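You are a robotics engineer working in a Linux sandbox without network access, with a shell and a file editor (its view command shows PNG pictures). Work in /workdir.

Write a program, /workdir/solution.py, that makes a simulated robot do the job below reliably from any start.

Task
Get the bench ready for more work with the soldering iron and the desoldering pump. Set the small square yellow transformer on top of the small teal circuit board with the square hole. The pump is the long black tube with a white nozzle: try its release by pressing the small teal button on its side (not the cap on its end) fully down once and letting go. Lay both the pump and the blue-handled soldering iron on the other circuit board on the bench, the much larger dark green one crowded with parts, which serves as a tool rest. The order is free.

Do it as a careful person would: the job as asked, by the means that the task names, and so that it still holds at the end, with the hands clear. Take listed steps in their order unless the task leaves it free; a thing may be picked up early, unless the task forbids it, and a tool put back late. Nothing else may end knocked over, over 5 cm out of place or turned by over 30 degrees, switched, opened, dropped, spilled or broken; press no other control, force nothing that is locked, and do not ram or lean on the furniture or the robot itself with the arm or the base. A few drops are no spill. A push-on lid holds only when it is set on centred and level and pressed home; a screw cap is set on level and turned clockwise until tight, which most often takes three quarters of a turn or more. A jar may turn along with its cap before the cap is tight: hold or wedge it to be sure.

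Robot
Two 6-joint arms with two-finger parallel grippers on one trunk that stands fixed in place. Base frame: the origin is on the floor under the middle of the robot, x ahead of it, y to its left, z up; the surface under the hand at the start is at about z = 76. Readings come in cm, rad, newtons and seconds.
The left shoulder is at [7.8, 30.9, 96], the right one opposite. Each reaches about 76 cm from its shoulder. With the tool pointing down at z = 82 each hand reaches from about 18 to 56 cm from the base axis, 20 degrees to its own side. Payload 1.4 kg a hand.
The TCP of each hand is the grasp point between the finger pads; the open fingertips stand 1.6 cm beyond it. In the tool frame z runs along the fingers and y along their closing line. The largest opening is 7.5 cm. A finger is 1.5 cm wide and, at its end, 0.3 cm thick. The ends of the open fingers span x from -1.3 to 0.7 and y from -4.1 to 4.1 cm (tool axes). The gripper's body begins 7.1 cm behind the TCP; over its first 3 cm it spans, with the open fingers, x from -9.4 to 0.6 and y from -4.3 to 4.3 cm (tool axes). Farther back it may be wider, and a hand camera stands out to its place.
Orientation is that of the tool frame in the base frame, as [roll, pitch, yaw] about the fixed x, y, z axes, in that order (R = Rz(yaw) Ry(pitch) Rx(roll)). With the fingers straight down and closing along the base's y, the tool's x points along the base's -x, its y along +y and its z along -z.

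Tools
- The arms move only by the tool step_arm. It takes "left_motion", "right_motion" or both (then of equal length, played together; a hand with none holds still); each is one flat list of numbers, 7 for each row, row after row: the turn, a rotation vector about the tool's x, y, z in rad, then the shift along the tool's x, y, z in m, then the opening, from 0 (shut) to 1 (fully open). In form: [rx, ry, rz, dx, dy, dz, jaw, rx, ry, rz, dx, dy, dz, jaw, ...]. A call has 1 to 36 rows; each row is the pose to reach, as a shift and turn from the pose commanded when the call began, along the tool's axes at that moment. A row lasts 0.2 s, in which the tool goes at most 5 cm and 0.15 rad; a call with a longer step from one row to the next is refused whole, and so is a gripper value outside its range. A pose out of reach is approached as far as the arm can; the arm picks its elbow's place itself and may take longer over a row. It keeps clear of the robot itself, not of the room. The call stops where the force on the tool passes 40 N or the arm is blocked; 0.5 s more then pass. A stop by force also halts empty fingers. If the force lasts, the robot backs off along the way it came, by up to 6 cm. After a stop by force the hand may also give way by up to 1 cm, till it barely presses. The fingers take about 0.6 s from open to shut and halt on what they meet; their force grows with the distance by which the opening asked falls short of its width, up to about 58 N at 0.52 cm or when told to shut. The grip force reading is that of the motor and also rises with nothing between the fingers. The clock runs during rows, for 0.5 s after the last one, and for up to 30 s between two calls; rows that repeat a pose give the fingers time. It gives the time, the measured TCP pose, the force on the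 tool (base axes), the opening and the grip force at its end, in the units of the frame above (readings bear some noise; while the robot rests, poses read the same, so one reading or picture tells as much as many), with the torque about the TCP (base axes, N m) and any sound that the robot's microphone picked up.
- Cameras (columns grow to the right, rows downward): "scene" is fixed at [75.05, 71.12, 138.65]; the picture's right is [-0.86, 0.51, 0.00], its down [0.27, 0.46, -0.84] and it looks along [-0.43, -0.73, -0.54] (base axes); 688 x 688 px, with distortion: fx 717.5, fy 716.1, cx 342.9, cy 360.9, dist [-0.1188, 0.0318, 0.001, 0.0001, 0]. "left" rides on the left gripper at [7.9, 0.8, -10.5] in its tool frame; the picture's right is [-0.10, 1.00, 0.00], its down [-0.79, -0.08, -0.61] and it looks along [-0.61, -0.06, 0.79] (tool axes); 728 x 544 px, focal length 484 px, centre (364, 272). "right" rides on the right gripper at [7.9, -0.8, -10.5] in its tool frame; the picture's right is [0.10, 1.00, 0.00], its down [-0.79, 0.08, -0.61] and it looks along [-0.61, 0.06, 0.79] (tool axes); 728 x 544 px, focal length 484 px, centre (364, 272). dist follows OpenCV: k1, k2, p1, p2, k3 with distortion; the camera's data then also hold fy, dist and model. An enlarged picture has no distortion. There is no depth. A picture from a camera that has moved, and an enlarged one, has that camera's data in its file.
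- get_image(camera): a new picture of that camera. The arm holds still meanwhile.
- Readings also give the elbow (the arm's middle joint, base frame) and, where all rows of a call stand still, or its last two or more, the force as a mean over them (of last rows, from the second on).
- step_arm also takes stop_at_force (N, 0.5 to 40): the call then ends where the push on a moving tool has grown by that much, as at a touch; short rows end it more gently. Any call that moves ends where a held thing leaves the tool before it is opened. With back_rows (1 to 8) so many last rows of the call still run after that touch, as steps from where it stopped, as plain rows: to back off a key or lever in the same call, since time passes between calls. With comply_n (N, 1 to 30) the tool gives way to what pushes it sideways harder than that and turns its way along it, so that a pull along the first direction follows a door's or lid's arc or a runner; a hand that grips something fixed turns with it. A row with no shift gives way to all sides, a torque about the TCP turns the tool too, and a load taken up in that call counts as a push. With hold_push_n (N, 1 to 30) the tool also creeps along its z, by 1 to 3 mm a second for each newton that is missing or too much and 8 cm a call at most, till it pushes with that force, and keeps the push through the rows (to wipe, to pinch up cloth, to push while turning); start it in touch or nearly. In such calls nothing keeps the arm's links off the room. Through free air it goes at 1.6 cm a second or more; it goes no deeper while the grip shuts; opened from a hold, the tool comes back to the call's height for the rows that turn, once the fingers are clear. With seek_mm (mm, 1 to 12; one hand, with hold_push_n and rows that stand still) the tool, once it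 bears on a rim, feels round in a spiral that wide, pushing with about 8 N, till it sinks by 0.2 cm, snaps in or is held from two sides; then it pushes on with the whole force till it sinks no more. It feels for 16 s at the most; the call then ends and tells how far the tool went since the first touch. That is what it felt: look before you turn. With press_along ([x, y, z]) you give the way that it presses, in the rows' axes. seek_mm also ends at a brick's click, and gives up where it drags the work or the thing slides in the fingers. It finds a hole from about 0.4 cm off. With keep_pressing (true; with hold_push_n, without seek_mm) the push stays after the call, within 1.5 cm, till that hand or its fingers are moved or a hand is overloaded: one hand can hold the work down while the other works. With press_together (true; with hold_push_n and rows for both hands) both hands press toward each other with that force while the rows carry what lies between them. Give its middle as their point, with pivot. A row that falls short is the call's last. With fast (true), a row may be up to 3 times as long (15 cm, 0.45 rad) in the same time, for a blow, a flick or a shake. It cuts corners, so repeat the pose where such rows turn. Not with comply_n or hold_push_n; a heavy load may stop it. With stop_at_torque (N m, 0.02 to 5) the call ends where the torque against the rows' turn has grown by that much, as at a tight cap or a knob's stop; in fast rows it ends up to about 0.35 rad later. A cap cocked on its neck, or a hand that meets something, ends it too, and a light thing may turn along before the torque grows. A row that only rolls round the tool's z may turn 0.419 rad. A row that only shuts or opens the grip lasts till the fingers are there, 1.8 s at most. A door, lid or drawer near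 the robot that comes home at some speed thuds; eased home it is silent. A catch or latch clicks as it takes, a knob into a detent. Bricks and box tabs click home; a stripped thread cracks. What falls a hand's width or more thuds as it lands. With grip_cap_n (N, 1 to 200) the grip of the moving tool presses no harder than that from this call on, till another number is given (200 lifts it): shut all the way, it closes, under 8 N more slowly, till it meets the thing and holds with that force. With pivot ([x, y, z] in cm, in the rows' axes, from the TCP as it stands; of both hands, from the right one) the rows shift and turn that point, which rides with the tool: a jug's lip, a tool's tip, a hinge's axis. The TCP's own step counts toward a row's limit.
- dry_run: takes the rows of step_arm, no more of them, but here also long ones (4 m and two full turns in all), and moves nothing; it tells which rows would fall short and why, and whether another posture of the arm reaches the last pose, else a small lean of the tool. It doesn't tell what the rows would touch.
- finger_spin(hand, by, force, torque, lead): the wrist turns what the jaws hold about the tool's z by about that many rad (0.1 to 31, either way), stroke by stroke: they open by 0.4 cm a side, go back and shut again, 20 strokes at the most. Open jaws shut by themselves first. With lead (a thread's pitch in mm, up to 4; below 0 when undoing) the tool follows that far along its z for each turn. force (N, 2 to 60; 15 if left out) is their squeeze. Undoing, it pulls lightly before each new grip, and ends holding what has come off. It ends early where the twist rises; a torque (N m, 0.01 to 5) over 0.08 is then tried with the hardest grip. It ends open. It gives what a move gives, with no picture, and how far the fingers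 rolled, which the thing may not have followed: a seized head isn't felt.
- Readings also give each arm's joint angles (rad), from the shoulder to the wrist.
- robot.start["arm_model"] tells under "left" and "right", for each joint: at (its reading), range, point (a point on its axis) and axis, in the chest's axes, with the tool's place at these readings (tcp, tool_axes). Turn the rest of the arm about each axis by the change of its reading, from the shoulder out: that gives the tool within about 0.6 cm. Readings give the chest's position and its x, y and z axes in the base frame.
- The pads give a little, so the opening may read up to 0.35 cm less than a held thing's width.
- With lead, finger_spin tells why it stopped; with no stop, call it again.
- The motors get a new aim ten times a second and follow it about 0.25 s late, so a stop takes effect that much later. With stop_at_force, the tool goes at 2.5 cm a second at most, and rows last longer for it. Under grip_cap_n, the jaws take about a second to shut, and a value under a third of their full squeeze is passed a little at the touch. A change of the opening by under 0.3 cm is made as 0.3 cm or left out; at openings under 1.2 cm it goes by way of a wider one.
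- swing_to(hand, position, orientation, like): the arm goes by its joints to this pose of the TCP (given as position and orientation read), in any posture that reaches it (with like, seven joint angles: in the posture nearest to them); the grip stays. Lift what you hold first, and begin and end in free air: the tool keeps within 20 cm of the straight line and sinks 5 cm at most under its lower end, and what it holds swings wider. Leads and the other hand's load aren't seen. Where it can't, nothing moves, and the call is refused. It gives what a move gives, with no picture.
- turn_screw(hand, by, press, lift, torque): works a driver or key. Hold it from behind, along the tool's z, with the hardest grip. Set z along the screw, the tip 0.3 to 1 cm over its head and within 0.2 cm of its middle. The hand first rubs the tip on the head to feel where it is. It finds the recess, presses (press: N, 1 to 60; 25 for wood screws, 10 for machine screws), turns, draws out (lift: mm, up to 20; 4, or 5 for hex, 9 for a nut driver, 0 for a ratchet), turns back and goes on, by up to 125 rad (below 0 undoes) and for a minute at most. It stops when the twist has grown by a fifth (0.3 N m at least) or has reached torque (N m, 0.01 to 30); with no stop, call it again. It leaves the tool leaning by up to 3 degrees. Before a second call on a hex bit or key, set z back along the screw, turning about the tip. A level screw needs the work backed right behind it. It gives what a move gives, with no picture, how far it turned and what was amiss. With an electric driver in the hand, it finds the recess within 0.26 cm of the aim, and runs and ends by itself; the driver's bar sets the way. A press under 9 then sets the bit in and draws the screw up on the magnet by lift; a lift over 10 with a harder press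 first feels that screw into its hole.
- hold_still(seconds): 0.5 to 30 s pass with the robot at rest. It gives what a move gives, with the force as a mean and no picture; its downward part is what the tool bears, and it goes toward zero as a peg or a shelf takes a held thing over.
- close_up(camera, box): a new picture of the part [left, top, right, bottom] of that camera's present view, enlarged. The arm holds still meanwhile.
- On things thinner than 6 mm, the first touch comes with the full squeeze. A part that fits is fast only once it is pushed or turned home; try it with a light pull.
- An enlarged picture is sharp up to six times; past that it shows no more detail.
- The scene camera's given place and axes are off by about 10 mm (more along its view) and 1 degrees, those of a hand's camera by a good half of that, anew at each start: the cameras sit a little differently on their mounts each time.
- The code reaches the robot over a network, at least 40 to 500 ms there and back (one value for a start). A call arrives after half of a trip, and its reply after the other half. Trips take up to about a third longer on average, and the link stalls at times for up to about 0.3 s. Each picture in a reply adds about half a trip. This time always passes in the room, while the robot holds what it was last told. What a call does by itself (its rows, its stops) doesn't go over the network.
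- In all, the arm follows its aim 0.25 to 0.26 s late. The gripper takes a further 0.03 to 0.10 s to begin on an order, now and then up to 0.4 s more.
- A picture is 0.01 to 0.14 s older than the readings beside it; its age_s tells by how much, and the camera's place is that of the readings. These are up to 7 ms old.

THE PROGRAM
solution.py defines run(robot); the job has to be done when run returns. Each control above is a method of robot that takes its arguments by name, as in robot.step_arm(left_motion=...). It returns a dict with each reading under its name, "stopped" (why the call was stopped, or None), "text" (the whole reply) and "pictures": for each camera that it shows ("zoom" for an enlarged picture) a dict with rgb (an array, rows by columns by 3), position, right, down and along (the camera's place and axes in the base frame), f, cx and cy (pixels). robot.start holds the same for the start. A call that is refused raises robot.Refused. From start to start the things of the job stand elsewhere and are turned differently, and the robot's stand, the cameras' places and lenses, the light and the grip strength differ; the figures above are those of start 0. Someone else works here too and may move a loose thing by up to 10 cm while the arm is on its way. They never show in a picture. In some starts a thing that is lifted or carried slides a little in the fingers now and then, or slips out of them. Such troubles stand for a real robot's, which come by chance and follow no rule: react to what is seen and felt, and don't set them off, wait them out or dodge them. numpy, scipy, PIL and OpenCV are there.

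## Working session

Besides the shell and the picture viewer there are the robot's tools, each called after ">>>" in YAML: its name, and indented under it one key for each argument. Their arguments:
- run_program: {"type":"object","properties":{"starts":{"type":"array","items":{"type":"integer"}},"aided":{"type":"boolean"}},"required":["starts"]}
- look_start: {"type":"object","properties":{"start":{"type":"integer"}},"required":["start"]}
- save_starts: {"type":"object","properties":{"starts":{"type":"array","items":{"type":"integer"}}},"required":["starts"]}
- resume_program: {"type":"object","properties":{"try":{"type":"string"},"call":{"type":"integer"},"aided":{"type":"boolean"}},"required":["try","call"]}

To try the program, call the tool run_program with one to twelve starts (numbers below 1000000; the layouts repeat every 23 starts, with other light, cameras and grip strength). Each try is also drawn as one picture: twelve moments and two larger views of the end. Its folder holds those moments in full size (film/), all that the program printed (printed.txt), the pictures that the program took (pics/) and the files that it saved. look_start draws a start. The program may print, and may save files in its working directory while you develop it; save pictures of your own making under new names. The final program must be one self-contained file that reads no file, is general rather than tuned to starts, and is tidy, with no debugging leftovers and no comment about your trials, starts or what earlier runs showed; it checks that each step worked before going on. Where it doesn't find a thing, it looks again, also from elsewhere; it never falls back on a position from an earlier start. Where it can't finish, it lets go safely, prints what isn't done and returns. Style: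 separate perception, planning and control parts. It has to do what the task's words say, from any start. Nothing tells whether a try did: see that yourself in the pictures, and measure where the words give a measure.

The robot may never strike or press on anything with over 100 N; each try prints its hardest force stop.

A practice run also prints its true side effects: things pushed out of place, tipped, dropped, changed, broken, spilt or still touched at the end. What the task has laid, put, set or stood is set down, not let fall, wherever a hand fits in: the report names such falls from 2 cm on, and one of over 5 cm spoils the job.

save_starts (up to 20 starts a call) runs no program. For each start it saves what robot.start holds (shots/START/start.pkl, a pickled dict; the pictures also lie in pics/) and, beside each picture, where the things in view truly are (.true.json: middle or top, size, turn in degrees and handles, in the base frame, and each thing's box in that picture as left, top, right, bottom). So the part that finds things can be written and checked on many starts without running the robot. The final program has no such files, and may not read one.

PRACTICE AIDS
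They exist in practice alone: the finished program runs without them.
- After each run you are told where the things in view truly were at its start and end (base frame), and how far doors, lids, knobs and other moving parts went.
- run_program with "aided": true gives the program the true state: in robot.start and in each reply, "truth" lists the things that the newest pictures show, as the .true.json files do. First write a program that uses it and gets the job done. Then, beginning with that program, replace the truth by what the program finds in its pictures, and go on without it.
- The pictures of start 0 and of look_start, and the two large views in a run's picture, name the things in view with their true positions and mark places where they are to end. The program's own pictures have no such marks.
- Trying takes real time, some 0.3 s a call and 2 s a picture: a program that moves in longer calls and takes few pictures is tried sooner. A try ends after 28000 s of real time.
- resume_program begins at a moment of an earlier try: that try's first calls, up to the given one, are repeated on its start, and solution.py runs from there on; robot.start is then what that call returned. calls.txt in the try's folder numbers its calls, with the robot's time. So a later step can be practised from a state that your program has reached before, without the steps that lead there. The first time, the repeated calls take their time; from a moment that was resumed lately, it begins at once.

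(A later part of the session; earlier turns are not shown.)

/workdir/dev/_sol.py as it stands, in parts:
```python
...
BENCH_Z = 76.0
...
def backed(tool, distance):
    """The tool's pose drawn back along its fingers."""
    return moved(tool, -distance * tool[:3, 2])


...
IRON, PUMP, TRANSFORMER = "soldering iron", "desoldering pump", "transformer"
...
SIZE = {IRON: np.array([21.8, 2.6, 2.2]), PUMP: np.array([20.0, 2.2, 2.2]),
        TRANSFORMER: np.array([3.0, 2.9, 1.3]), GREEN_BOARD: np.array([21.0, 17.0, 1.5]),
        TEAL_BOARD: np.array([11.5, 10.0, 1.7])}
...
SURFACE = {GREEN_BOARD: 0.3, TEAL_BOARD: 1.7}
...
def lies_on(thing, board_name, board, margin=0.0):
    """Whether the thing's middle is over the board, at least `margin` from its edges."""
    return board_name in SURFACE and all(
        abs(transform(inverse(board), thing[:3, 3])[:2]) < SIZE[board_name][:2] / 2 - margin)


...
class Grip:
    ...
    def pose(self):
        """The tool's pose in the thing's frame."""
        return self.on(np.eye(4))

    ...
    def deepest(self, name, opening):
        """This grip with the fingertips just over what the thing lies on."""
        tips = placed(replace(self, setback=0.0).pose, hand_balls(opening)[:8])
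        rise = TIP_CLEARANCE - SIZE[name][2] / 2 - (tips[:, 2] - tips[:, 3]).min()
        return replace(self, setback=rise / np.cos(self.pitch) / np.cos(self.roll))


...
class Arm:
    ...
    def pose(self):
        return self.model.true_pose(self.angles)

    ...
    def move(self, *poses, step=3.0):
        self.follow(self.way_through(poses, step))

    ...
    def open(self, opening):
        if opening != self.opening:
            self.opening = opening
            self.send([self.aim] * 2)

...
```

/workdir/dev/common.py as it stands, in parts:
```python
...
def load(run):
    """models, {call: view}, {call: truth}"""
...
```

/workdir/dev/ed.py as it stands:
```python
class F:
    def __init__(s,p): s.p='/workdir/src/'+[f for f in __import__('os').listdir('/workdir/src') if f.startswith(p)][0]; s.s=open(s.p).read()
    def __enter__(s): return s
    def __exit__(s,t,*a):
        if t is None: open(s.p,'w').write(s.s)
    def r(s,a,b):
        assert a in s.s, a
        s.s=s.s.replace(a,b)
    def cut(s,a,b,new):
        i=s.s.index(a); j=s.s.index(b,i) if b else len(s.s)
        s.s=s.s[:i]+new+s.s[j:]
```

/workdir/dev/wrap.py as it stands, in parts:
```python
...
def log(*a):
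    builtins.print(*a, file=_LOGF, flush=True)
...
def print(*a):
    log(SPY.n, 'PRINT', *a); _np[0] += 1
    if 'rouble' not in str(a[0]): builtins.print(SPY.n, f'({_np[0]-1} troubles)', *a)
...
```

```bash
cd /workdir && cat src/60_task.py
```

```text
# ----------------------------------------------------------------------------------------------
# The job
# ----------------------------------------------------------------------------------------------

# Poses of the left hand (x, y, z, and yaw, pitch, roll in degrees); the right one mirrors them.
REST = (26, 34, 96, 0, 0, 0)
SURVEY = [(30, 12, 95, 0, 0, 0), (38, 5, 90, -10, 5, 0), (50, 12, 87, -15, 22, 0), (38, 14, 87, -75, 0, 0),
          (40, 12, 86, 0, 5, -35), (40, 18, 84, 0, 0, 15), (40, 20, 88, 60, 0, 0), (32, 24, 86, -10, -18, 0), REST]
GRIP_FORCE = {IRON: 35, PUMP: 40, TRANSFORMER: 20}
BUTTON_FORCE = 50
# The opening that the fingers read with the button fully down between them.
PRESSED_WIDTH = (2.16, 2.40)
MOST_SLANT = 38 * DEG
DETOUR_COST = 2.5
TRIES = 12
SEARCHES = 2


def stance(hand, x, y, z, yaw, pitch, roll):
    return tool_pose((x, SIDE[hand] * y, z), SIDE[hand] * yaw * DEG, pitch * DEG, SIDE[hand] * roll * DEG)


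class Job:
    def __init__(self, robot):
        readings = dict(robot.start)
        self.failures = (StepFailed, robot.Refused)
        self.arms = {}
        for hand in HANDS:
            self.arms[hand] = Arm(robot, readings, hand, self.arms)
        self.models = {hand: arm.model for hand, arm in self.arms.items()}
        self.places, self.sights = {}, {}
        self.tries, self.searches = dict.fromkeys(GOALS, TRIES), dict.fromkeys(SIZE, SEARCHES)
        self.detours = dict.fromkeys(GOALS, 0)
        self.snags = {name: [] for name in GOALS}
        self.in_place = dict.fromkeys(GOALS, False)
        self.pressed, self.upper_tool = False, None

    # Looking

    def rest(self, hand):
        arm, pose = self.arms[hand], stance(hand, *REST)
        if separation(arm.pose, pose)[0] > 5:
            arm.travel(pose)

    def use(self, hand):
        """This hand's arm, with the other one out of its way."""
        self.rest(OTHER[hand])
        return self.arms[hand]

    def look_from(self, hand, poses):
        arm, sights = self.use(hand), []
        for pose in poses:
            arm.travel(pose)
            arm.open(FULL_OPENING)
            sights.append(arm.look())
        return sights

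    def survey(self):
        return [sight for hand in HANDS for sight in self.look_from(hand, [stance(hand, *pose) for pose in SURVEY])]

    def prepare(self):
        sights = self.survey()
        calibrate(self.models, [sight.view for sight in sights])
        for name in (*SURFACE, *GOALS):
            self.note(name, sights, least=0.1)

    def note(self, name, sights, least=LEAST_SCORE):
        """Keeps the thing's pose if these views show it. Tells whether they do."""
        pose = BoardMap(name, sights).find(least) if name in SURFACE else find_thing(name, sights, self.places, least)
        if pose is not None:
            self.places[name] = pose
        return pose is not None

    def locate(self, name):
        """Finds the thing afresh from close by, searching the bench if need be."""
        for attempt, twist in enumerate((0, 20, -20, 35, -35) if self.searches[name] > 0 else ()):
            if name in self.places:
                target = self.places[name][:3, 3]
                hand = "left" if target[1] > 0 else "right"
                turns, distance = (np.array([-50, 0, 50]) + twist) * DEG, 22 + SIZE[name][0] / 3 + attempt
                sights = self.look_from(hand, plan_vantages(self.models[hand], target, distance, turns))
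                if self.note(name, sights):
                    if norm(self.places[name][:3, 3] - target) < 3:
                        self.sights[name] = sights
                        return
                    continue
                if attempt == 0 and self.note(name, sights, least=0.1):
                    continue
            self.note(name, self.survey(), least=0.1)
        self.searches[name] -= 1
        raise StepFailed(f"the {name} is not to be found")

    def may_stay(self, name):
        """Looks whether the thing is done with and on its board, or has to wait since the other tool lies on it."""
        self.in_place[name] = False
        self.locate(GOALS[name])
        self.locate(name)
        if name != TRANSFORMER and self.upper_tool and tools_cross(self.places):
            return name != self.upper_tool
        self.in_place[name] = is_in_place(name, self.places)
        return self.in_place[name] and (self.pressed or name != PUMP)

    def order(self):
        """The iron goes first and draws its cord away, unless the cord would drag the pump along by its cap."""
        if self.attempt(self.locate, PUMP) and cord_hooks_cap(self.sights[PUMP], self.places[PUMP]):
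            return PUMP, IRON, TRANSFORMER
        return IRON, PUMP, TRANSFORMER

    # Handling

    def cord_cost(self, name, along):
        """A cost for a place of the fingers near which the cord lies, or has held the thing back."""
        seen = cord_share(self.sights[name], name, self.places[name], along)
        return min(24 * seen, 4) + sum(max(0, 1 - abs(along - snag) / 2.5) for snag in self.snags[name])

    def plan(self, handling):
        """The cost of a handling, with the cord in mind, and the hand and grip for it."""
        spots = {along: cost + self.cord_cost(handling.name, along) for along, cost in handling.spots.items()}
        with suppress(StepFailed):
            return plan_grasp(self.models, replace(handling, spots=spots), self.places)
        return np.inf, None, None

    def straddle(self, arm, handling, grip):
        """Brings the fingers down on both sides of the thing, looking on the way. Returns the grip that they have."""
        name, width = handling.name, handling.width
        hover = plan_rise(arm.model, grip.on(self.places[name]))
        arm.travel(plan_rise(arm.model, hover, TRAVEL_HEIGHT + 3))
        arm.move(hover, step=1.0)
        arm.open(FULL_OPENING)
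        self.confirm(name, arm.look())
        arm.open(width + APPROACH_GAP)
        arm.move(backed(grip.on(self.places[name]), HOVER), grip.on(self.places[name]), step=0.7)
        arm.settle(grip.on(self.places[name]), 0.25)
        self.confirm(name, arm.look(), near=True)
        arm.open(width + 0.7)
        grip = grip.deepest(name, width + 0.4)
        arm.settle(grip.on(self.places[name]), 0.12)
        if name == PUMP and self.places[name][2, 3] < BENCH_Z + SIZE[name][2] / 2 + 0.4:
            self.feel_depth(arm, handling, grip)
        return grip

    @staticmethod
    def feel_depth(arm, handling, grip):
        """Touches the bench with the fingertips, then leaves them the room that they need where they let go."""
        arm.lower(0.8)
        room = replace(grip, roll=handling.last_twist).deepest(handling.name, handling.width).setback - grip.setback
        if room > 0.15:
            arm.move(backed(arm.pose, room))

    def confirm(self, name, sight, near=False):
        """Makes sure that the thing still lies where the hand is about to take it."""
        pose = track_thing(name, sight, self.places[name])
        if pose is not None:
            self.places[name] = pose
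        elif not (near and shows_body(name, sight, self.places[name])):
            self.note(name, [sight], least=0.5)
            raise StepFailed(f"the {name} is no longer where it was seen")

    @staticmethod
    def feel(arm, name):
        if abs(arm.width - GRIP_WIDTH[name] + 0.15) > 0.6:
            raise StepFailed(f"the fingers are {arm.width:.1f} cm apart and do not hold the {name}")

    def lift(self, arm, name, grip):
        arm.shut(GRIP_FORCE[name])
        self.feel(arm, name)
        arm.load, self.in_place[name] = (name, grip), False
        self.upper_tool = self.upper_tool if name == TRANSFORMER else name
        rise = BENCH_Z + CARRY_HEIGHT[name] + SIZE[name][2] / 2 - self.places[name][2, 3]
        arm.move(moved(grip.on(self.places[name]), rise * UP), step=0.8)
        self.feel(arm, name)

    def set_down(self, arm, handling):
        """Carries the load low over the bench to one of its goals and lowers it until it is borne."""
        name, grip = arm.load
        tool, board = plan_set_down(arm.model, handling, grip)[1], GOALS[name]
        on_board = lies_on(tool, board, self.places[board])
        height = CARRY_HEIGHT[name] - on_board * SURFACE[board]
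        self.use(arm.hand).carry(plan_carry(arm.model, name, arm.pose, moved(tool, height * UP), self.places))
        self.feel(arm, name)
        pose = track_board(board, self.sights[board], arm.look(), self.places[board]) if on_board else None
        if pose is not None and separation(pose, self.places[board])[0] > 1.5:
            self.places[board] = pose
            raise StepFailed(f"the {board} is no longer where it was seen")
        arm.move(moved(tool, (height / 2 if on_board else 0.8) * UP), step=0.7)
        if not arm.lower(4.0):
            raise StepFailed(f"nothing bears the {name}")
        self.follow_load(arm)
        arm.let_go()

    def shift(self, arm, handling, grip):
        """Takes the thing to one of its goals, or lays it down again if the fingers have caught the cord with it."""
        self.lift(arm, handling.name, grip)
        try:
            self.set_down(arm, handling)
        except HeldBack as trouble:
            print(f"Trouble: {trouble}")
            self.snags[handling.name].append(grip.along)
            self.set_down(arm, turning(handling.name, self.places, grip, arm.pose))

    def parking(self, name, roll=0.0):
        return parking(name, self.places, self.sights[name] + self.sights[GOALS[name]], roll)

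    def follow_load(self, arm):
        """Expects the thing that this hand has carried right under the hand."""
        name, grip = arm.load
        self.places[name] = levelled(arm.pose @ inverse(grip.pose))
        self.places[name][2, 3] = min(self.places[name][2, 3], BENCH_Z + 2.5)

    def press(self, arm):
        """Squeezes the release button down once and lets it go."""
        arm.shut(BUTTON_FORCE)
        self.pressed = PRESSED_WIDTH[0] < arm.width < PRESSED_WIDTH[1]
        arm.let_go(BUTTON_SPAN)
        if not self.pressed:
            raise StepFailed("the fingers did not get the button down")

    def advance(self, name):
        """Does the next thing that this one needs, or first lays it down more handily if it lies awkwardly for that."""
        to_press = name == PUMP and not self.pressed
        slant = button_slant(self.places[name]) if to_press else 0.0
        handling = squeezing(self.places) if to_press else laying(name, self.places)
        plan = self.plan(handling) if abs(slant) < MOST_SLANT else (np.inf, None, None)
        if plan[0] > DETOUR_COST:
            detour = self.parking(name, -slant)
            other = self.plan(detour)
            if plan[0] > other[0] + DETOUR_COST * 3 ** self.detours[name]:
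                handling, plan = detour, other
                self.detours[name] += 1
        cost, hand, grip = plan
        if cost == np.inf:
            raise StepFailed(f"there is no way to grasp the {name}")
        arm = self.use(hand)
        grip = self.straddle(arm, handling, grip)
        if handling.goals:
            self.shift(arm, handling, grip)
        else:
            self.press(arm)

    def free_hands(self):
        """Takes the empty hands away, and sets down on the bench what a hand still holds."""
        for arm in self.arms.values():
            if arm.load and arm.holds and not self.attempt(self.set_down, arm, self.parking(arm.load[0])) and arm.holds:
                self.attempt(arm.lower, arm.pose[2, 3] - BENCH_Z)
            if arm.load:
                self.follow_load(arm)
            if arm.opening < FULL_OPENING:
                self.attempt(arm.let_go)
            self.attempt(self.rest, arm.hand)
            self.attempt(arm.open, FULL_OPENING)

    def attempt(self, step, *arguments):
        try:
            step(*arguments)
        except self.failures as trouble:
            print(f"Trouble: {trouble}")
            return False
        return True

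    # The whole

    def see_to(self, name):
        """Looks at the thing and brings it to its board until it lies there. Tells whether it was left alone."""
        tries = self.tries[name]
        while self.tries[name] >= 0:
            try:
                if self.may_stay(name) or self.tries[name] == 0:
                    break
                self.advance(name)
            except self.failures as trouble:
                print(f"Trouble: {trouble}")
                self.free_hands()
            self.tries[name] -= 1
        return self.tries[name] == tries

    def work(self):
        if self.attempt(self.prepare) or self.attempt(self.prepare):
            order = self.order()
            while not all([self.see_to(name) for name in order]):
                pass
        self.free_hands()
        left = [f"the {name} is not on the {board}" for name, board in GOALS.items() if not self.in_place[name]]
        left += [] if self.pressed else ["the pump's release is not tried"]
        print("Not done: " + "; ".join(left) if left else "The job is done.")


def run(robot):
    Job(robot).work()
```

```bash
cd /workdir && ls runs | tail -20 && cat dev/wrap.py && cat dev/mk.sh dev/tr.sh && cat dev/pump.py
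```

```text
016_start40
016_start41
016_start42
016_start43
017_start18
017_start22
017_start41
017_start45
018_start41
018_start45
018_start46
018_start50
018_start64
018_start68
018_start87
018_start91
019_start1016
019_start1039
019_start1062
019_start1085


# ---- practice only ----
import pickle, time, traceback
np.set_printoptions(precision=2, suppress=True, linewidth=220)
_LOGF = open('log.txt', 'w')
def log(*a):
    builtins.print(*a, file=_LOGF, flush=True)
class _Spy:
    def __init__(s, robot):
        s.r = robot; s.start = robot.start; s.Refused = robot.Refused; s.n = 0; s.calls = []; s.last = robot.start; s.truth = {}
        s.note(robot.start)
    def note(s, rep):
        for t in rep.get('truth') or []: s.truth[t['name']] = t
    def get_image(s, camera):
        rep = s.r.get_image(camera=camera); s.n += 1; s.note(rep)
        rep['pictures'][camera]['n'] = s.n
        s.calls.append(dict(n=s.n, cam=camera, pic={k: v for k, v in rep['pictures'][camera].items() if k != 'rgb'}, state={k: v for k, v in s.last.items() if k not in ('pictures', 'truth', 'arm_model')}, truth=dict(s.truth)))
        log(f'   [{s.n}] picture {camera}')
        cv2.imwrite(f'v{s.n:03d}.jpg', rep['pictures'][camera]['rgb'][..., ::-1], [cv2.IMWRITE_JPEG_QUALITY, 98, cv2.IMWRITE_JPEG_SAMPLING_FACTOR, cv2.IMWRITE_JPEG_SAMPLING_FACTOR_444])
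        return rep
    def step_arm(s, **kw):
        rep = s.r.step_arm(**kw); s.n += 1; s.last = rep; s.note(rep)
        for h in HANDS:
            if h + '_motion' in kw:
                m = kw[h + '_motion']
                log(f"   [{s.n}] t{rep['time']:.0f} {h[0]} rows{len(m)//7} jaw{m[-1]*7.5:.1f}", {k: v for k, v in kw.items() if 'motion' not in k} or '', np.array(rep[h + '_position']), 'F', np.array(rep[h + '_ft_force']), 'w', rep[h + '_width'], rep[h + '_gripper_force'], rep['stopped'] or '', rep.get('sound') or '', 'OOR' if 'out of reach' in rep['text'] else '')
                if kw.get('grip_cap_n') == BUTTON_FORCE: log(s.n, 'SQUEEZE', rep[h + '_width'], rep[h + '_gripper_force'], {k: v for k, v in s.truth.get('pump release button', {}).items() if k not in ('name', 'box', 'size')})
        s.calls.append(dict(n=s.n, text=rep['text'][:1500], truth=dict(s.truth)))
        return rep
    def __getattr__(s, k):
        f = getattr(s.r, k)
        def g(**kw):
            s.n += 1; rep = f(**kw); s.note(rep); s.last = rep; log(f'   [{s.n}]', k, rep['time'], rep['stopped']); return rep
        return g
_MODELS = {}
_cal = calibrate
def calibrate(models, views):
    t = time.process_time(); _cal(models, views); _MODELS.update(models)
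    log('calibrated', round(time.process_time() - t, 1), *[m.offsets / DEG for m in models.values()])
_run = run
def run(robot):
    global SPY
    SPY = _Spy(robot)
    try:
        _run(SPY)
    except Exception:
        log(traceback.format_exc()); print(traceback.format_exc()[-200:])
    pickle.dump(dict(start={k: v for k, v in robot.start.items() if k != 'pictures'}, calls=SPY.calls, cal={h: (m.offsets, m.softness, m.base_shift, m.mount_error) for h, m in _MODELS.items()}), open('log.pkl', 'wb'))
    log('cpu', time.process_time())
_NAMES={IRON:'soldering iron',PUMP:'desoldering pump',TRANSFORMER:'small transformer',GREEN_BOARD:'wide green scrap board',TEAL_BOARD:'power circuit board'}
def _f(v):
    if isinstance(v, np.ndarray) and v.shape == (4, 4):
        return f'({v[0,3]:.2f},{v[1,3]:.2f},{v[2,3]:.2f}|y{yaw_of(v[:3,0])/DEG:.0f} e{np.arcsin(v[2,0])/DEG:.0f} r{np.arctan2(v[2,1],v[2,2])/DEG:.0f})'
    if isinstance(v, np.ndarray) and v.ndim == 1: return f'{v[0]:.1f}..{v[-1]:.1f}#{len(v)}' if len(v) else '-'
    if isinstance(v, Grip): return f'G({v.along:.1f},{v.facing/DEG:.0f},{v.pitch/DEG:.0f},{v.roll/DEG:.0f})'
    if isinstance(v, (tuple, list)): return '[' + ' '.join(map(_f, v)) + ']'
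    if isinstance(v, float): return f'{v:.2f}'
    return str(v)
_SC = []
_bo = best_of
def best_of(c, l):
    _SC[:] = sorted([round(float(x[0]), 2) for x in c])[::-1][:1]; return _bo(c, l)
_depth = [0]
def _roll():
    T = SPY.truth
    if 'pump release button' not in T: return None
    z = -np.array(T['pump release button']['axis']); y = T['desoldering pump']['yaw'] * DEG
    return round(np.arctan2(z[0] * np.sin(y) - z[1] * np.cos(y), z[2]) / DEG)
def _trace(owner, name, extra=None):
    f = getattr(owner, name) if owner else globals()[name]
    def g(*a, **k):
        _depth[0] += 1; t = time.process_time()
        try: r = f(*a, **k)
        finally: _depth[0] -= 1
        if _depth[0] == 0:
            n = next((x for x in a if isinstance(x, str) and x in _NAMES), PUMP if 'pump' in name else None)
            tr = SPY.truth.get(_NAMES.get(n)) if 'plan' not in name else None
            log(f'{SPY.n} {name}', n or '', _f(r), extra(a, r) if extra else '', _SC if 'plan' not in name else '', ('true', tr['centre'], tr['yaw'], *([_roll()] if n == PUMP else [])) if tr else '', f'{time.process_time()-t:.1f}s')
        return r
    if owner: setattr(owner, name, g)
    else: globals()[name] = g
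for _n in ('plan_grasp', 'plan_set_down', 'track_thing', 'is_in_place', 'track_board', 'cord_passes'): _trace(None, _n)
_trace(Job, 'note', lambda a, r: _f(a[0].places.get(a[1])))
_trace(Arm, 'settle'); _trace(Arm, 'lower', lambda a, r: _f(a[0].pose))
import builtins
_np = [0]
def print(*a):
    log(SPY.n, 'PRINT', *a); _np[0] += 1
    if 'rouble' not in str(a[0]): builtins.print(SPY.n, f'({_np[0]-1} troubles)', *a)
_mv = Arm.move
def _move(self, *poses, **k):
    _mv(self, *poses, **k); log('   [ miss', self.pose[:3,3]-poses[-1][:3,3], 'lead', (self.aim-self.angles)/DEG)
Arm.move = _move
_st = Arm.settle
def _settle(self, pose, tol):
    try: _st(self, pose, tol)
    finally: log('   [ settled', self.pose[:3,3]-pose[:3,3])
Arm.settle = _settle
_lw = Arm.lower
def _lower(self, most):
    a = self.pose; r = _lw(self, most); log(SPY.n, 'lowered', self.pose[:3,3]-a[:3,3], r); return r
Arm.lower = _lower
_fo = Arm.follow
def _follow(self, way):
    _fo(self, way)
    if self.load: log('   [ drag', self.pose[:3,3]-self.model.true_pose(way[-1])[:3,3])
Arm.follow = _follow
#!/bin/bash
cd /workdir; cat src/[0-9]*.py "$@" dev/wrap.py > solution.py; python -m py_compile solution.py
#!/bin/bash
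# tr.sh run from to [raw]
python3 - "$@" <<'PY'
import sys,re
run,a,b=sys.argv[1],int(sys.argv[2]),int(sys.argv[3]); raw=len(sys.argv)>4; n=0; prev=[]
for l in open(f'/workdir/runs/{run}/log.txt'):
    m=re.match(r'\s*\[?(\d+)',l)
    if m: n=int(m.group(1))
    if l.strip()=='': continue
    if a<=n<=b and 'miss' not in l and 'is_in_place' not in l and not ('plan_set_down' in l and l.split()[:2]==prev) and (raw or (not l.startswith('   [') and 'settle' not in l)):
        l=re.sub(r"desoldering |soldering |'true', |; the commanded.*| \d+\.\ds$",'',l.rstrip()); print(re.sub(r' +',' ',l)[:150]); prev=l.split()[:2]
PY
"""one line per run: the pump's true rolls, plans and squeezes"""
import sys,glob,re
for pat in sys.argv[1:]:
  for run in sorted(glob.glob(f'/workdir/runs/{pat}*'),key=lambda r:int(r.split('start')[-1])):
    o=[]; cur=None
    for l in open(run+'/log.txt'):
        m=re.match(r'(\d+) note (\w+)',l)
        if m: cur=m.group(2)
        if m and cur=='desoldering':
            t=re.search(r', (-?\d+)\) [\d.]+s$',l); o.append(f"{m.group(1)}:r{re.search(r' r(-?\d+)',l).group(1)}/{t.group(1) if t else ''}")
        if 'plan_grasp' in l and cur=='desoldering': o.append(re.search(r'\[(.*)\]',l).group(1).replace('left ','L').replace('right ','R').replace(' ',''))
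        if 'lowered' in l and cur=='desoldering': o.append('v'+re.findall(r'-?\d+\.\d*',l)[2])
        if 'SQUEEZE' in l: n=re.search(r"'now': ([-\d.]+)",l); o.append(f"SQ{l.split()[2]}({n.group(1) if n else ''})")
    print(run.split('/')[-1],*o)
```

```bash
cd /workdir/dev && ./py pump.py 018 016; ./tr.sh 018_start41 100 520 | grep -E "plan_|lowered|note" | cut -c1-170 | head -60
```

```text
018_start41 39:r28/30 45:r30/30 161:r28/29 1.92LG(1.0,0,35,-15) v0.01 v-0.87 204:r31/29 1.32LG(1.0,0,25,-15) v0.06 v-0.93 248:r30/29 1.31LG(1.0,0,25,-15) v-0.01 v-0.8 290:r30/29 1.31LG(1.0,0,25,-15) v-0.02 v-0.99 333:r57/59 0.86LG(-2.9,0,5,-10) v0.01 SQ2.29(0.2) 366:r117/121 0.72RG(1.0,180,20,-5) v-0.17 403:r119/121 0.47RG(1.0,180,20,0) v-0.28 v-1.12 457:r78/123 463:r180/123 469:r125/123 549:r125/123
018_start45 39:r30/30 45:r31/30 159:r31/30 0.85LG(1.0,180,0,15) v-0.27 v-0.8 202:r56/59 1.14RG(-2.9,180,20,15) v0.03 SQ2.24(0.2) 235:r30/29 0.25RG(1.0,180,15,0) v-0.26 v-0.71 282:r56/59 361:r52/59
018_start46 39:r30/29 45:r27/29 114:r-119/-121 0.81LG(-2.9,0,15,-10) v-0.28 SQ2.28(0.2) 148:r-118/-119 0.45RG(1.0,180,15,0) v-0.33 v-1.21 200:r-127/-141 278:r-130/-141
018_start50 39:r33/29 45:r30/29 112:r30/29 3.35LG(1.0,0,25,-5) v-0.39 v-0.91 157:r57/59 3.00LG(-2.9,180,-15,5) 3.03LG(1.0,0,35,-5) v-0.15 SQ2.25(0.2) 190:r106/121 1.29RG(1.0,180,30,-5) v-0.07 v-0.54 237:r79/109 314:r76/109
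018_start64 39:r29/30 45:r29/30 163:r29/29 1.92LG(1.0,0,35,-15) v-0.04 v-0.62 210:r26/29 0.30LG(1.0,0,0,-20) v-0.24 v-0.67 254:r82/89 0.35LG(-2.9,0,5,-5) v0. SQ2.28(0.2) 287:r125/121 2.47RG(1.0,180,5,-15) v-0.19 v-0.54 339:r34/61 417:r73/61
018_start68 39:r30/30 45:r31/30 158:r31/30 0.85LG(1.0,180,0,15) v-0.4 v-1.13 201:r55/59 1.16RG(-2.9,180,20,15) v-0.25 SQ2.18(0.2) 237:r114/119 0.25RG(1.0,180,15,0) v-0.25 v-0.64 284:r75/145 363:r74/145
018_start87 39:r28/30 45:r28/30 163:r29/29 1.92LG(1.0,0,35,-15) v-0.04 v-0.65 209:r27/29 0.30LG(1.0,0,0,-20) v-0.03 v-0.52 256:r57/59 0.44LG(-2.9,0,10,-15) v-0.02 SQ2.3(0.2) 290:r109/121 2.46RG(1.0,180,5,-15) v0.17 v-0.48 344:r101/89 424:r21/89 4.21RG(1.0,180,0,0) 4.21RG(1.0,180,0,0) 447:r99/97 483:r107/97
018_start91 39:r29/30 45:r32/30 160:r35/30 0.85LG(1.0,180,0,15) v-0.01 v-0.9 204:r76/89 0.83LG(-2.9,180,10,5) v-0.01 SQ2.27(0.2) 237:r55/59 0.25RG(1.0,180,15,0) v-0.23 v-0.84 286:r63/107 366:r63/107
016_start35 39:r31/29 45:r31/29 110:r30/29 3.50LG(1.0,180,-15,5) v-0.28 v-0.83 153:r1/-1 0.28RG(1.0,180,15,20) v-0.02 v-0.75 194:r56/59 0.70LG(-2.9,0,10,-15) v0.06 SQ2.3(0.2) 226:r108/120 2.48RG(1.0,180,5,-15) v-0.39 v-0.49 265:r73/111 339:r73/111
016_start36 39:r32/29 45:r32/29 107:r33/29 1.50LG(1.0,0,0,-10) v-0.17 v-0.75 149:r131/77 0.22RG(1.0,180,5,-20) v-0.4 185:r25/30 0.16RG(1.0,180,0,20) v-0.02 221:r-9/-9 0.30LG(1.0,180,0,-20) v-0.26 v-0.73 261:r-61/-61 0.66LG(-2.9,180,10,-15) v-0.51 SQ2.28(0.2) 292:r-123/-132 0.74LG(1.0,180,20,0) v-0.32 v-0.6 331:r112/150 404:r112/150
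016_start37 39:r31/30 45:r28/30 110:r28/30 0.36LG(1.0,0,5,-20) v-0.09 v-0.8 152:r76/89 0.41LG(-2.9,0,0,-5) v-0.1 SQ2.29(0.2) 183:r101/121 0.27RG(1.0,180,15,0) v-0.38 v-0.78 224:r72/109 295:r79/109
016_start38 39:r31/30 45:r31/30 105:r-112/-121 1.76LG(-2.9,0,0,0) v-0.31 SQ2.21(0.2) 138:r-128/-121 1.62RG(1.0,180,35,-5) v-0.59 v-1.05 178:r-90/-114 249:r-102/-114
016_start40 39:r29/30 45:r28/30 106:r27/30 1.04LG(1.0,0,20,-15) v-0.74 v-1.02 149:r54/59 0.91LG(-2.9,0,20,-15) v-0.03 SQ2.28(0.2) 181:r103/119 0.87RG(1.0,180,15,0) v-0.88 v-0.95 223:r112/125 296:r112/125
016_start41 39:r28/30 45:r28/30 243:r-115/-121 249:r-112/-121 1.33LG(-2.9,0,30,-10) v0.09 SQ2.33(0.2) 280:r-119/-119 6.93RG(1.0,0,-10,25) 1.01LG(1.0,0,20,5) v-0.22 v-0.76 320:r-112/-119 0.79RG(1.0,180,20,-5) v-0.31 v-0.04 359:r-125/-137 506:r115/121 512:r98/121 0.25RG(1.0,0,15,0) v-0.38 v-0.97 553:r116/150 589:r119/150
016_start42 39:r30/29 45:r28/29 110:r29/29 0.34LG(1.0,0,0,-20) v-0.13 v-0.62 150:r133/89 0.03RG(1.0,180,0,-20) v-0.26 186:r-0/-1 0.30LG(1.0,180,0,-20) v-0.2 v-0.67 228:r-63/-65 0.35LG(-2.9,180,5,-15) v-0.05 SQ2.31(0.2) 261:r-118/-120 0.17RG(1.0,180,5,0) v-0.17 v-0.9 303:r-112/-120 378:r-112/-120
016_start43 39:r30/29 45:r32/29 108:r33/29 1.66LG(1.0,0,10,-10) v-0.17 v-0.66 150:r51/55 1.27LG(1.0,0,25,-15) v-0.17 v-0.89 192:r77/89 0.39LG(-2.9,0,0,-5) v0.13 SQ2.28(0.2) 226:r101/121 0.47RG(1.0,180,20,0) v-0.57 265:r100/121 0.27RG(1.0,180,15,0) v-0.31 v-1.35 308:r72/118 384:r82/118
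103 note iron True (59.35,-17.56,77.18|y130 e5 r-0) [0.87] ([58.8, -16.6, 77.3], 131.0)
103 plan_grasp [3.28 right G(0.3,180,20,5)] 
103 plan_grasp [3.28 right G(0.3,180,20,5)] 
116 plan_set_down [0.45 (54.46,-32.84,78.22|y-80 e-20 r180)] 
131 lowered [ 0.11 0.09 -0.81] True
142 note green board True (51.60,-32.60,76.75|y100 e0 r0) [0.81] ([51.5, -31.5, 76.8], -78.0)
148 note iron True (54.67,-32.24,77.53|y-62 e4 r0) [0.81] ([54.2, -31.3, 77.7], -61.0)
154 note green board True (51.60,-32.20,76.75|y100 e0 r0) [0.79] ([51.5, -31.5, 76.8], -78.0)
161 note pump True (53.62,7.37,77.09|y-66 e1 r28) [0.88] ([52.5, 8.6, 77.1], -65.0, 29)
161 plan_grasp [1.92 left G(1.0,0,35,-15)] 
174 lowered [ 0.01 -0.01 0.01] True
176 plan_set_down [0.07 (45.60,8.43,78.20|y77 e-33 r156)] 
185 lowered [ 0.49 -0.05 -0.87] True
196 note green board True (51.60,-32.20,76.75|y100 e0 r0) [0.8] ([51.5, -31.5, 76.8], -78.0)
204 note pump True (46.79,8.73,77.10|y-91 e1 r31) [0.96] ([45.7, 9.7, 77.1], -89.0, 29)
204 plan_grasp [1.32 left G(1.0,0,25,-15)] 
218 lowered [0.01 0.04 0.06] True
220 plan_set_down [0.06 (45.58,8.13,78.26|y81 e-23 r158)] 
229 lowered [ 0.52 -0.31 -0.93] True
240 note green board True (51.60,-32.20,76.75|y100 e0 r0) [0.8] ([51.5, -31.5, 76.8], -78.0)
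248 note pump True (47.02,8.07,77.13|y-90 e1 r30) [0.97] ([45.9, 9.1, 77.1], -89.0, 29)
248 plan_grasp [1.31 left G(1.0,0,25,-15)] 
260 lowered [ 0. 0.1 -0.01] True
262 plan_set_down [0.06 (45.58,8.13,78.26|y81 e-23 r158)] 
271 lowered [ 0.64 -0.4 -0.8 ] True
282 note green board True (51.60,-32.20,76.75|y100 e0 r0) [0.8] ([51.5, -31.5, 76.8], -78.0)
290 note pump True (46.86,8.28,77.13|y-90 e1 r30) [0.97] ([45.8, 9.3, 77.1], -89.0, 29)
290 plan_grasp [1.31 left G(1.0,0,25,-15)] 
303 lowered [ 0.07 -0.04 -0.02] True
305 plan_set_down [0.06 (45.58,8.13,78.26|y81 e-23 r158)] 
314 lowered [ 0.33 -0.22 -0.99] True
325 note green board True (51.60,-32.20,76.75|y100 e0 r0) [0.8] ([51.5, -31.5, 76.8], -78.0)
333 note pump True (46.28,8.37,77.05|y-90 e1 r57) [0.94] ([45.2, 9.4, 77.1], -89.0, 59)
333 plan_grasp [0.86 left G(-2.9,0,5,-10)] 
346 lowered [-0.17 -0.15 0.01] True
358 note green board True (51.60,-32.20,76.75|y100 e0 r0) [0.8] ([51.5, -31.5, 76.8], -78.0)
366 note pump True (45.01,8.40,77.21|y-88 e0 r117) [0.81] ([44.0, 9.4, 77.1], -87.0, 121)
366 plan_grasp [0.72 right G(1.0,180,20,-5)] 
380 lowered [ 0.15 -0.06 -0.17] True
396 note green board True (51.60,-32.20,76.75|y100 e0 r0) [0.79] ([51.5, -31.5, 76.8], -78.0)
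403 note pump True (44.88,7.59,77.21|y-89 e0 r119) [0.78] ([43.9, 8.6, 77.1], -88.0, 121)
403 plan_grasp [0.47 right G(1.0,180,20,0)] 
420 lowered [ 0.07 0.07 -0.28] True
422 plan_set_down [0.85 (48.38,-31.68,78.22|y115 e-20 r180)] 
440 lowered [-0.01 -0. -1.12] True
451 note green board True (51.60,-32.60,76.75|y100 e0 r0) [0.8] ([51.5, -31.5, 76.8], -78.0)
457 note pump True (52.26,-39.55,77.47|y118 e-1 r78) [0.54] ([48.4, -32.1, 78.2], 116.0, 123)
463 note pump True (48.82,-32.11,77.43|y113 e1 r180) [0.44] ([48.4, -32.1, 78.2], 116.0, 123)
469 note pump True (49.00,-32.82,77.88|y116 e2 r125) [0.7] ([48.4, -32.1, 78.2], 116.0, 123)
475 note teal board True (38.00,-7.80,76.85|y128 e0 r0) [0.75] ([37.1, -7.1, 76.9], 128.0)
482 note transformer True (38.04,12.35,76.75|y25 e-0 r0) [0.77] ([36.8, 12.9, 76.6], 25.0)
482 plan_grasp [0.55 right G(0.0,0,20,0)] 
494 plan_set_down [1.11 (35.51,-7.21,79.62|y-142 e-20 r180)] 
508 lowered [ 0.09 0.03 -0.99] True
519 note teal board True (38.00,-7.80,76.85|y128 e0 r0) [0.65] ([37.1, -7.1, 76.9], 128.0)
```

```bash
cd /workdir/dev && cat > /tmp/rl.py <<'E'
import pickle,sys,numpy as np
run,a,b=sys.argv[1],int(sys.argv[2]),int(sys.argv[3])
L=pickle.load(open(f'/workdir/runs/{run}/log.pkl','rb'))
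import re
for c in L['calls']:
    if a<=c['n']<=b:
        T=c['truth']; z=-np.array(T['pump release button']['axis']); y=np.radians(T['desoldering pump']['yaw'])
        w=re.findall(r'left_width: ([\d.]+)',c.get('text',''))
        print(c['n'],round(np.degrees(np.arctan2(z[0]*np.sin(y)-z[1]*np.cos(y),z[2]))),T['desoldering pump']['centre'],w, end=' | ')
print()
E
python /tmp/rl.py 018_start41 214 240; python /tmp/rl.py 018_start41 256 280;python /tmp/rl.py 018_start41 170 192; python /tmp/rl.py 018_start41 300 320; python /tmp/rl.py 018_start64 220 245
```

```text
214 29 [45.7, 9.7, 77.1] ['2.91'] | 215 29 [45.7, 9.7, 77.1] ['2.91'] | 216 29 [45.7, 9.7, 77.1] ['2.91'] | 217 29 [45.7, 9.7, 77.1] ['2.88'] | 218 29 [45.7, 9.7, 77.1] ['2.91'] | 219 31 [45.6, 9.7, 77.1] ['2.11'] | 220 31 [45.6, 9.7, 80.8] ['2.11'] | 221 48 [45.1, 9.7, 81.1] ['2.11'] | 222 66 [44.8, 9.3, 81.6] ['2.11'] | 223 66 [44.8, 9.3, 78.1] ['2.11'] | 224 66 [44.5, 9.5, 77.5] ['2.11'] | 225 66 [44.5, 9.5, 77.2] ['2.11'] | 226 66 [44.8, 9.3, 77.1] ['2.11'] | 227 67 [45.0, 9.2, 77.1] ['2.11'] | 228 68 [45.3, 9.0, 77.1] ['2.11'] | 229 68 [45.3, 9.0, 77.1] ['2.11'] | 230 29 [46.1, 9.0, 77.1] ['3.01'] | 231 29 [45.9, 9.1, 77.1] ['3.01'] | 232 29 [45.9, 9.1, 77.1] ['4.59'] | 233 29 [45.9, 9.1, 77.1] ['4.59'] | 234 29 [45.9, 9.1, 77.1] ['4.59'] | 235 29 [45.9, 9.1, 77.1] ['4.59'] | 236 29 [45.9, 9.1, 77.1] [] | 237 29 [45.9, 9.1, 77.1] ['4.59'] | 238 29 [45.9, 9.1, 77.1] [] | 239 29 [45.9, 9.1, 77.1] ['4.59'] | 240 29 [45.9, 9.1, 77.1] [] | 
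256 29 [45.9, 9.1, 77.1] ['2.91'] | 257 29 [45.9, 9.1, 77.1] ['2.91'] | 258 29 [45.9, 9.1, 77.1] ['2.91'] | 259 29 [45.9, 9.1, 77.1] ['2.91'] | 260 29 [45.9, 9.1, 77.1] ['2.91'] | 261 30 [45.9, 9.1, 77.1] ['2.11'] | 262 29 [45.9, 9.1, 80.9] ['2.11'] | 263 47 [45.1, 9.5, 81.1] ['2.11'] | 264 64 [44.7, 9.5, 81.4] ['2.11'] | 265 64 [44.7, 9.5, 78.0] ['2.11'] | 266 64 [44.5, 9.7, 77.4] ['2.11'] | 267 64 [44.5, 9.7, 77.1] ['2.11'] | 268 64 [44.8, 9.5, 77.1] ['2.11'] | 269 66 [45.1, 9.4, 77.1] ['2.11'] | 270 67 [45.4, 9.2, 77.1] ['2.11'] | 271 67 [45.4, 9.2, 77.1] ['2.11'] | 272 29 [46.1, 9.2, 77.1] ['2.98'] | 273 29 [45.8, 9.3, 77.1] ['3.01'] | 274 29 [45.8, 9.3, 77.1] ['4.59'] | 275 29 [45.8, 9.3, 77.1] ['4.59'] | 276 29 [45.8, 9.3, 77.1] ['4.59'] | 277 29 [45.8, 9.3, 77.1] ['4.59'] | 278 29 [45.8, 9.3, 77.1] [] | 279 29 [45.8, 9.3, 77.1] ['4.59'] | 280 29 [45.8, 9.3, 77.1] [] | 
170 29 [52.5, 8.6, 77.1] ['2.91'] | 171 29 [52.5, 8.6, 77.1] ['2.91'] | 172 29 [52.5, 8.6, 77.1] ['2.88'] | 173 29 [52.5, 8.6, 77.1] ['2.88'] | 174 29 [52.5, 8.6, 77.1] ['2.91'] | 175 30 [52.4, 8.6, 77.1] ['2.11'] | 176 29 [52.0, 8.7, 80.7] ['2.11'] | 177 41 [49.3, 9.5, 80.7] ['2.11'] | 178 52 [47.0, 9.7, 81.0] ['2.11'] | 179 64 [44.8, 9.9, 81.5] ['2.11'] | 180 64 [44.8, 9.9, 77.9] ['2.11'] | 181 64 [44.5, 10.0, 77.3] ['2.11'] | 182 64 [44.6, 9.9, 77.1] ['2.11'] | 183 65 [44.9, 9.8, 77.1] ['2.11'] | 184 65 [45.2, 9.6, 77.1] ['2.11'] | 185 65 [45.2, 9.6, 77.1] ['2.11'] | 186 29 [45.9, 9.6, 77.1] ['3.01'] | 187 29 [45.7, 9.7, 77.1] ['3.01'] | 188 29 [45.7, 9.7, 77.1] ['4.59'] | 189 29 [45.7, 9.7, 77.1] ['4.59'] | 190 29 [45.7, 9.7, 77.1] ['4.59'] | 191 29 [45.7, 9.7, 77.1] ['4.59'] | 192 29 [45.7, 9.7, 77.1] [] | 
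300 29 [45.8, 9.3, 77.1] ['2.88'] | 301 29 [45.8, 9.3, 77.1] ['2.88'] | 302 29 [45.8, 9.3, 77.1] ['2.88'] | 303 29 [45.8, 9.3, 77.1] ['2.91'] | 304 28 [46.1, 9.3, 77.1] ['2.11'] | 305 27 [45.8, 9.4, 80.9] ['2.11'] | 306 45 [45.0, 9.7, 81.1] ['2.11'] | 307 63 [44.7, 9.6, 81.5] ['2.11'] | 308 63 [44.7, 9.7, 78.0] ['2.11'] | 309 62 [44.3, 9.8, 77.5] ['2.11'] | 310 62 [44.3, 9.8, 77.1] ['2.11'] | 311 63 [44.6, 9.7, 77.1] ['2.11'] | 312 63 [45.0, 9.5, 77.1] ['2.11'] | 313 64 [45.1, 9.4, 77.1] ['2.11'] | 314 64 [45.1, 9.4, 77.1] ['2.11'] | 315 59 [45.2, 9.4, 77.1] ['3.01'] | 316 59 [45.2, 9.4, 77.1] ['3.01'] | 317 59 [45.2, 9.4, 77.1] ['4.59'] | 318 59 [45.2, 9.4, 77.1] ['4.59'] | 319 59 [45.2, 9.4, 77.1] ['4.59'] | 320 59 [45.2, 9.4, 77.1] ['4.59'] | 
220 29 [44.2, 6.5, 77.1] ['2.88'] | 221 29 [44.2, 6.5, 77.1] ['2.88'] | 222 29 [44.2, 6.5, 77.1] ['2.88'] | 223 29 [44.2, 6.7, 77.1] ['2.09'] | 224 29 [44.0, 6.8, 81.1] ['2.09'] | 225 38 [44.3, 7.5, 80.8] ['2.09'] | 226 46 [45.0, 7.8, 80.8] ['2.09'] | 227 54 [45.9, 8.1, 80.8] ['2.09'] | 228 61 [46.7, 8.7, 80.5] ['2.09'] | 229 69 [47.8, 9.1, 80.9] ['2.09'] | 230 69 [47.8, 9.0, 77.7] ['2.09'] | 231 69 [47.7, 9.1, 77.3] ['2.09'] | 232 69 [47.8, 9.1, 77.1] ['2.09'] | 233 69 [47.9, 9.0, 77.1] ['2.09'] | 234 70 [47.9, 9.0, 77.1] ['2.09'] | 235 70 [47.9, 9.0, 77.1] ['2.09'] | 236 89 [47.6, 8.8, 77.1] ['2.98'] | 237 89 [47.6, 8.8, 77.1] ['2.98'] | 238 89 [47.6, 8.8, 77.1] ['4.58'] | 239 89 [47.6, 8.8, 77.1] ['4.58'] | 240 89 [47.6, 8.8, 77.1] ['4.58'] | 241 89 [47.6, 8.8, 77.1] ['4.58'] | 242 89 [47.6, 8.8, 77.1] [] | 243 89 [47.6, 8.8, 77.1] ['4.58'] | 244 89 [47.6, 8.8, 77.1] [] | 245 89 [47.6, 8.8, 77.1] ['4.58'] | 
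```

```bash
cd /workdir/dev && ./tr.sh 018_start41 222 232 raw | grep -v drag | cut -c1-110;  ./tr.sh 018_start41 312 316 raw | grep -v drag | cut -c1-110; ./tr.sh 018_start64 232 237 raw | grep -v drag | cut -c1-110
```

```text
 [222] t430 l rows4 jaw0.0 [45.07 9.56 81.53] F [ 4. -1.4 -2.1] w 2.11 33.5
 [223] t432 l rows6 jaw0.0 [45.05 9.55 77.97] F [-0.7 -0.9 1.5] w 2.11 34.3
 [224] t434 l rows2 jaw0.0 [44.72 9.72 77.47] F [0.3 0.6 1.8] w 2.11 34.0
 [225] t435 l rows2 jaw0.0 [44.79 9.7 77.12] F [-3.2 0.8 0.9] w 2.11 34.2
 [226] t436 l rows2 jaw0.0 [45.04 9.56 76.99] F [-1.3 1.3 3.1] w 2.11 34.4
 [227] t437 l rows2 jaw0.0 [45.32 9.46 76.99] F [-0.6 0.7 3.6] w 2.11 34.3
 [228] t438 l rows2 jaw0.0 [45.59 9.3 76.98] F [-1.5 1.2 5.2] w 2.11 33.8
 [229] t439 l rows1 jaw0.0 [45.63 9.28 77. ] F [0.4 0.5 0.4] w 2.11 33.5
229 lower True (45.84,8.00,78.01|y80 e-23 r157) [0.48] 
229 lowered [ 0.52 -0.31 -0.93] True
 [230] t440 l rows2 jaw3.0 [45.86 9.25 77.12] F [ 0.3 -0.5 -0.8] w 3.01 0.1
 [231] t442 l rows4 jaw3.0 [45.38 9.7 77.99] F [ 4.1 -2.4 -0.9] w 3.01 0.1
 [232] t443 l rows2 jaw4.6 [45.37 9.71 78.07] F [ 3.4 -2.7 -2.1] w 4.59 0.0
 [312] t590 l rows2 jaw0.0 [45.26 9.55 76.98] F [-0.6 -0.1 4. ] w 2.11 34.9
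 [313] t592 l rows2 jaw0.0 [45.42 9.52 76.97] F [-3. 1.3 6.7] w 2.11 34.0
 [314] t592 l rows1 jaw0.0 [45.42 9.47 77. ] F [-0.6 -0.5 -0.2] w 2.11 34.0
314 lower True (45.68,8.22,77.95|y81 e-23 r158) [0.51] 
314 lowered [ 0.33 -0.22 -0.99] True
 [315] t594 l rows2 jaw3.0 [45.78 9.42 77.17] F [ 1.6 -0.7 -0.5] w 3.01 0.0
 [316] t595 l rows4 jaw3.0 [45.34 9.92 78.06] F [ 3.6 -2. -2.5] w 3.01 0.0
 [232] t509 l rows2 jaw0.0 [48.46 9.16 78.09] F [-4.3 4.8 0.4] w 2.09 34.0
 [233] t510 l rows2 jaw0.0 [48.57 9.21 78.06] F [ 0.2 -1. 3.2] w 2.09 34.1
 [234] t512 l rows2 jaw0.0 [48.55 9.16 78.02] F [ 1.6 -2.1 4.8] w 2.09 34.4
 [235] t513 l rows1 jaw0.0 [48.6 9.22 78.06] F [ 1.2 -0.5 -0.1] w 2.09 34.2
235 lower True (48.90,7.44,78.29|y120 e0 r160) [0.78] 
235 lowered [ 0.13 0.06 -0.67] True
 [236] t514 l rows2 jaw3.0 [48.6 9.23 78.04] F [ 4.8 -3.6 -0.8] w 2.98 0.1
 [237] t516 l rows4 jaw3.0 [48.05 9.08 78.8 ] F [ 4.1 -0.9 -1.7] w 2.98 0.0
```

```bash
cd /workdir/dev && cp -r ../src src_v18 && cat > /tmp/e.py <<'E'
from ed import F
with F('60') as f:
    f.r("PRESSED_WIDTH = (2.16, 2.40)","PRESSED_WIDTH = (2.13, 2.42)")
    f.r("""        room = replace(grip, roll=handling.last_twist).deepest(handling.name, handling.width).setback - grip.setback
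        if room > 0.15:
            arm.move(backed(arm.pose, room))
""","""        first, last = (replace(grip, roll=roll).deepest(handling.name, arm.opening).setback
                       for roll in (grip.roll, handling.last_twist))
        if last > first + 0.08:
            arm.move(backed(arm.pose, last - first))
""")
with F('30') as f:
    f.r("""    return (lies_on(pose, board, places[board], 2.0) and all(lies_on(end, board, places[board]) for end in ends)
            and pose[2, 3] > BENCH_Z + SURFACE[board] + SIZE[name][2] / 2 - 0.6)
""","""    sunk = name == TRANSFORMER and pose[2, 3] < BENCH_Z + SURFACE[board] + SIZE[name][2] / 2 - 0.6
    return (not sunk and lies_on(pose, board, places[board], 2.0)
            and all(lies_on(end, board, places[board]) for end in ends))
""")
E
./py /tmp/e.py && ./mk.sh && rm -rf ../runs/*/pics && df -h /workdir | tail -1; python -c "
for s in (1007,1030,1011,1001,1002,1003,1004,1005): print(s,s%23,end='; ')"
```

```text
/dev/vda        252G  4.7G   77G   6% /
1007 18; 1030 18; 1011 22; 1001 12; 1002 13; 1003 14; 1004 15; 1005 16; 
```

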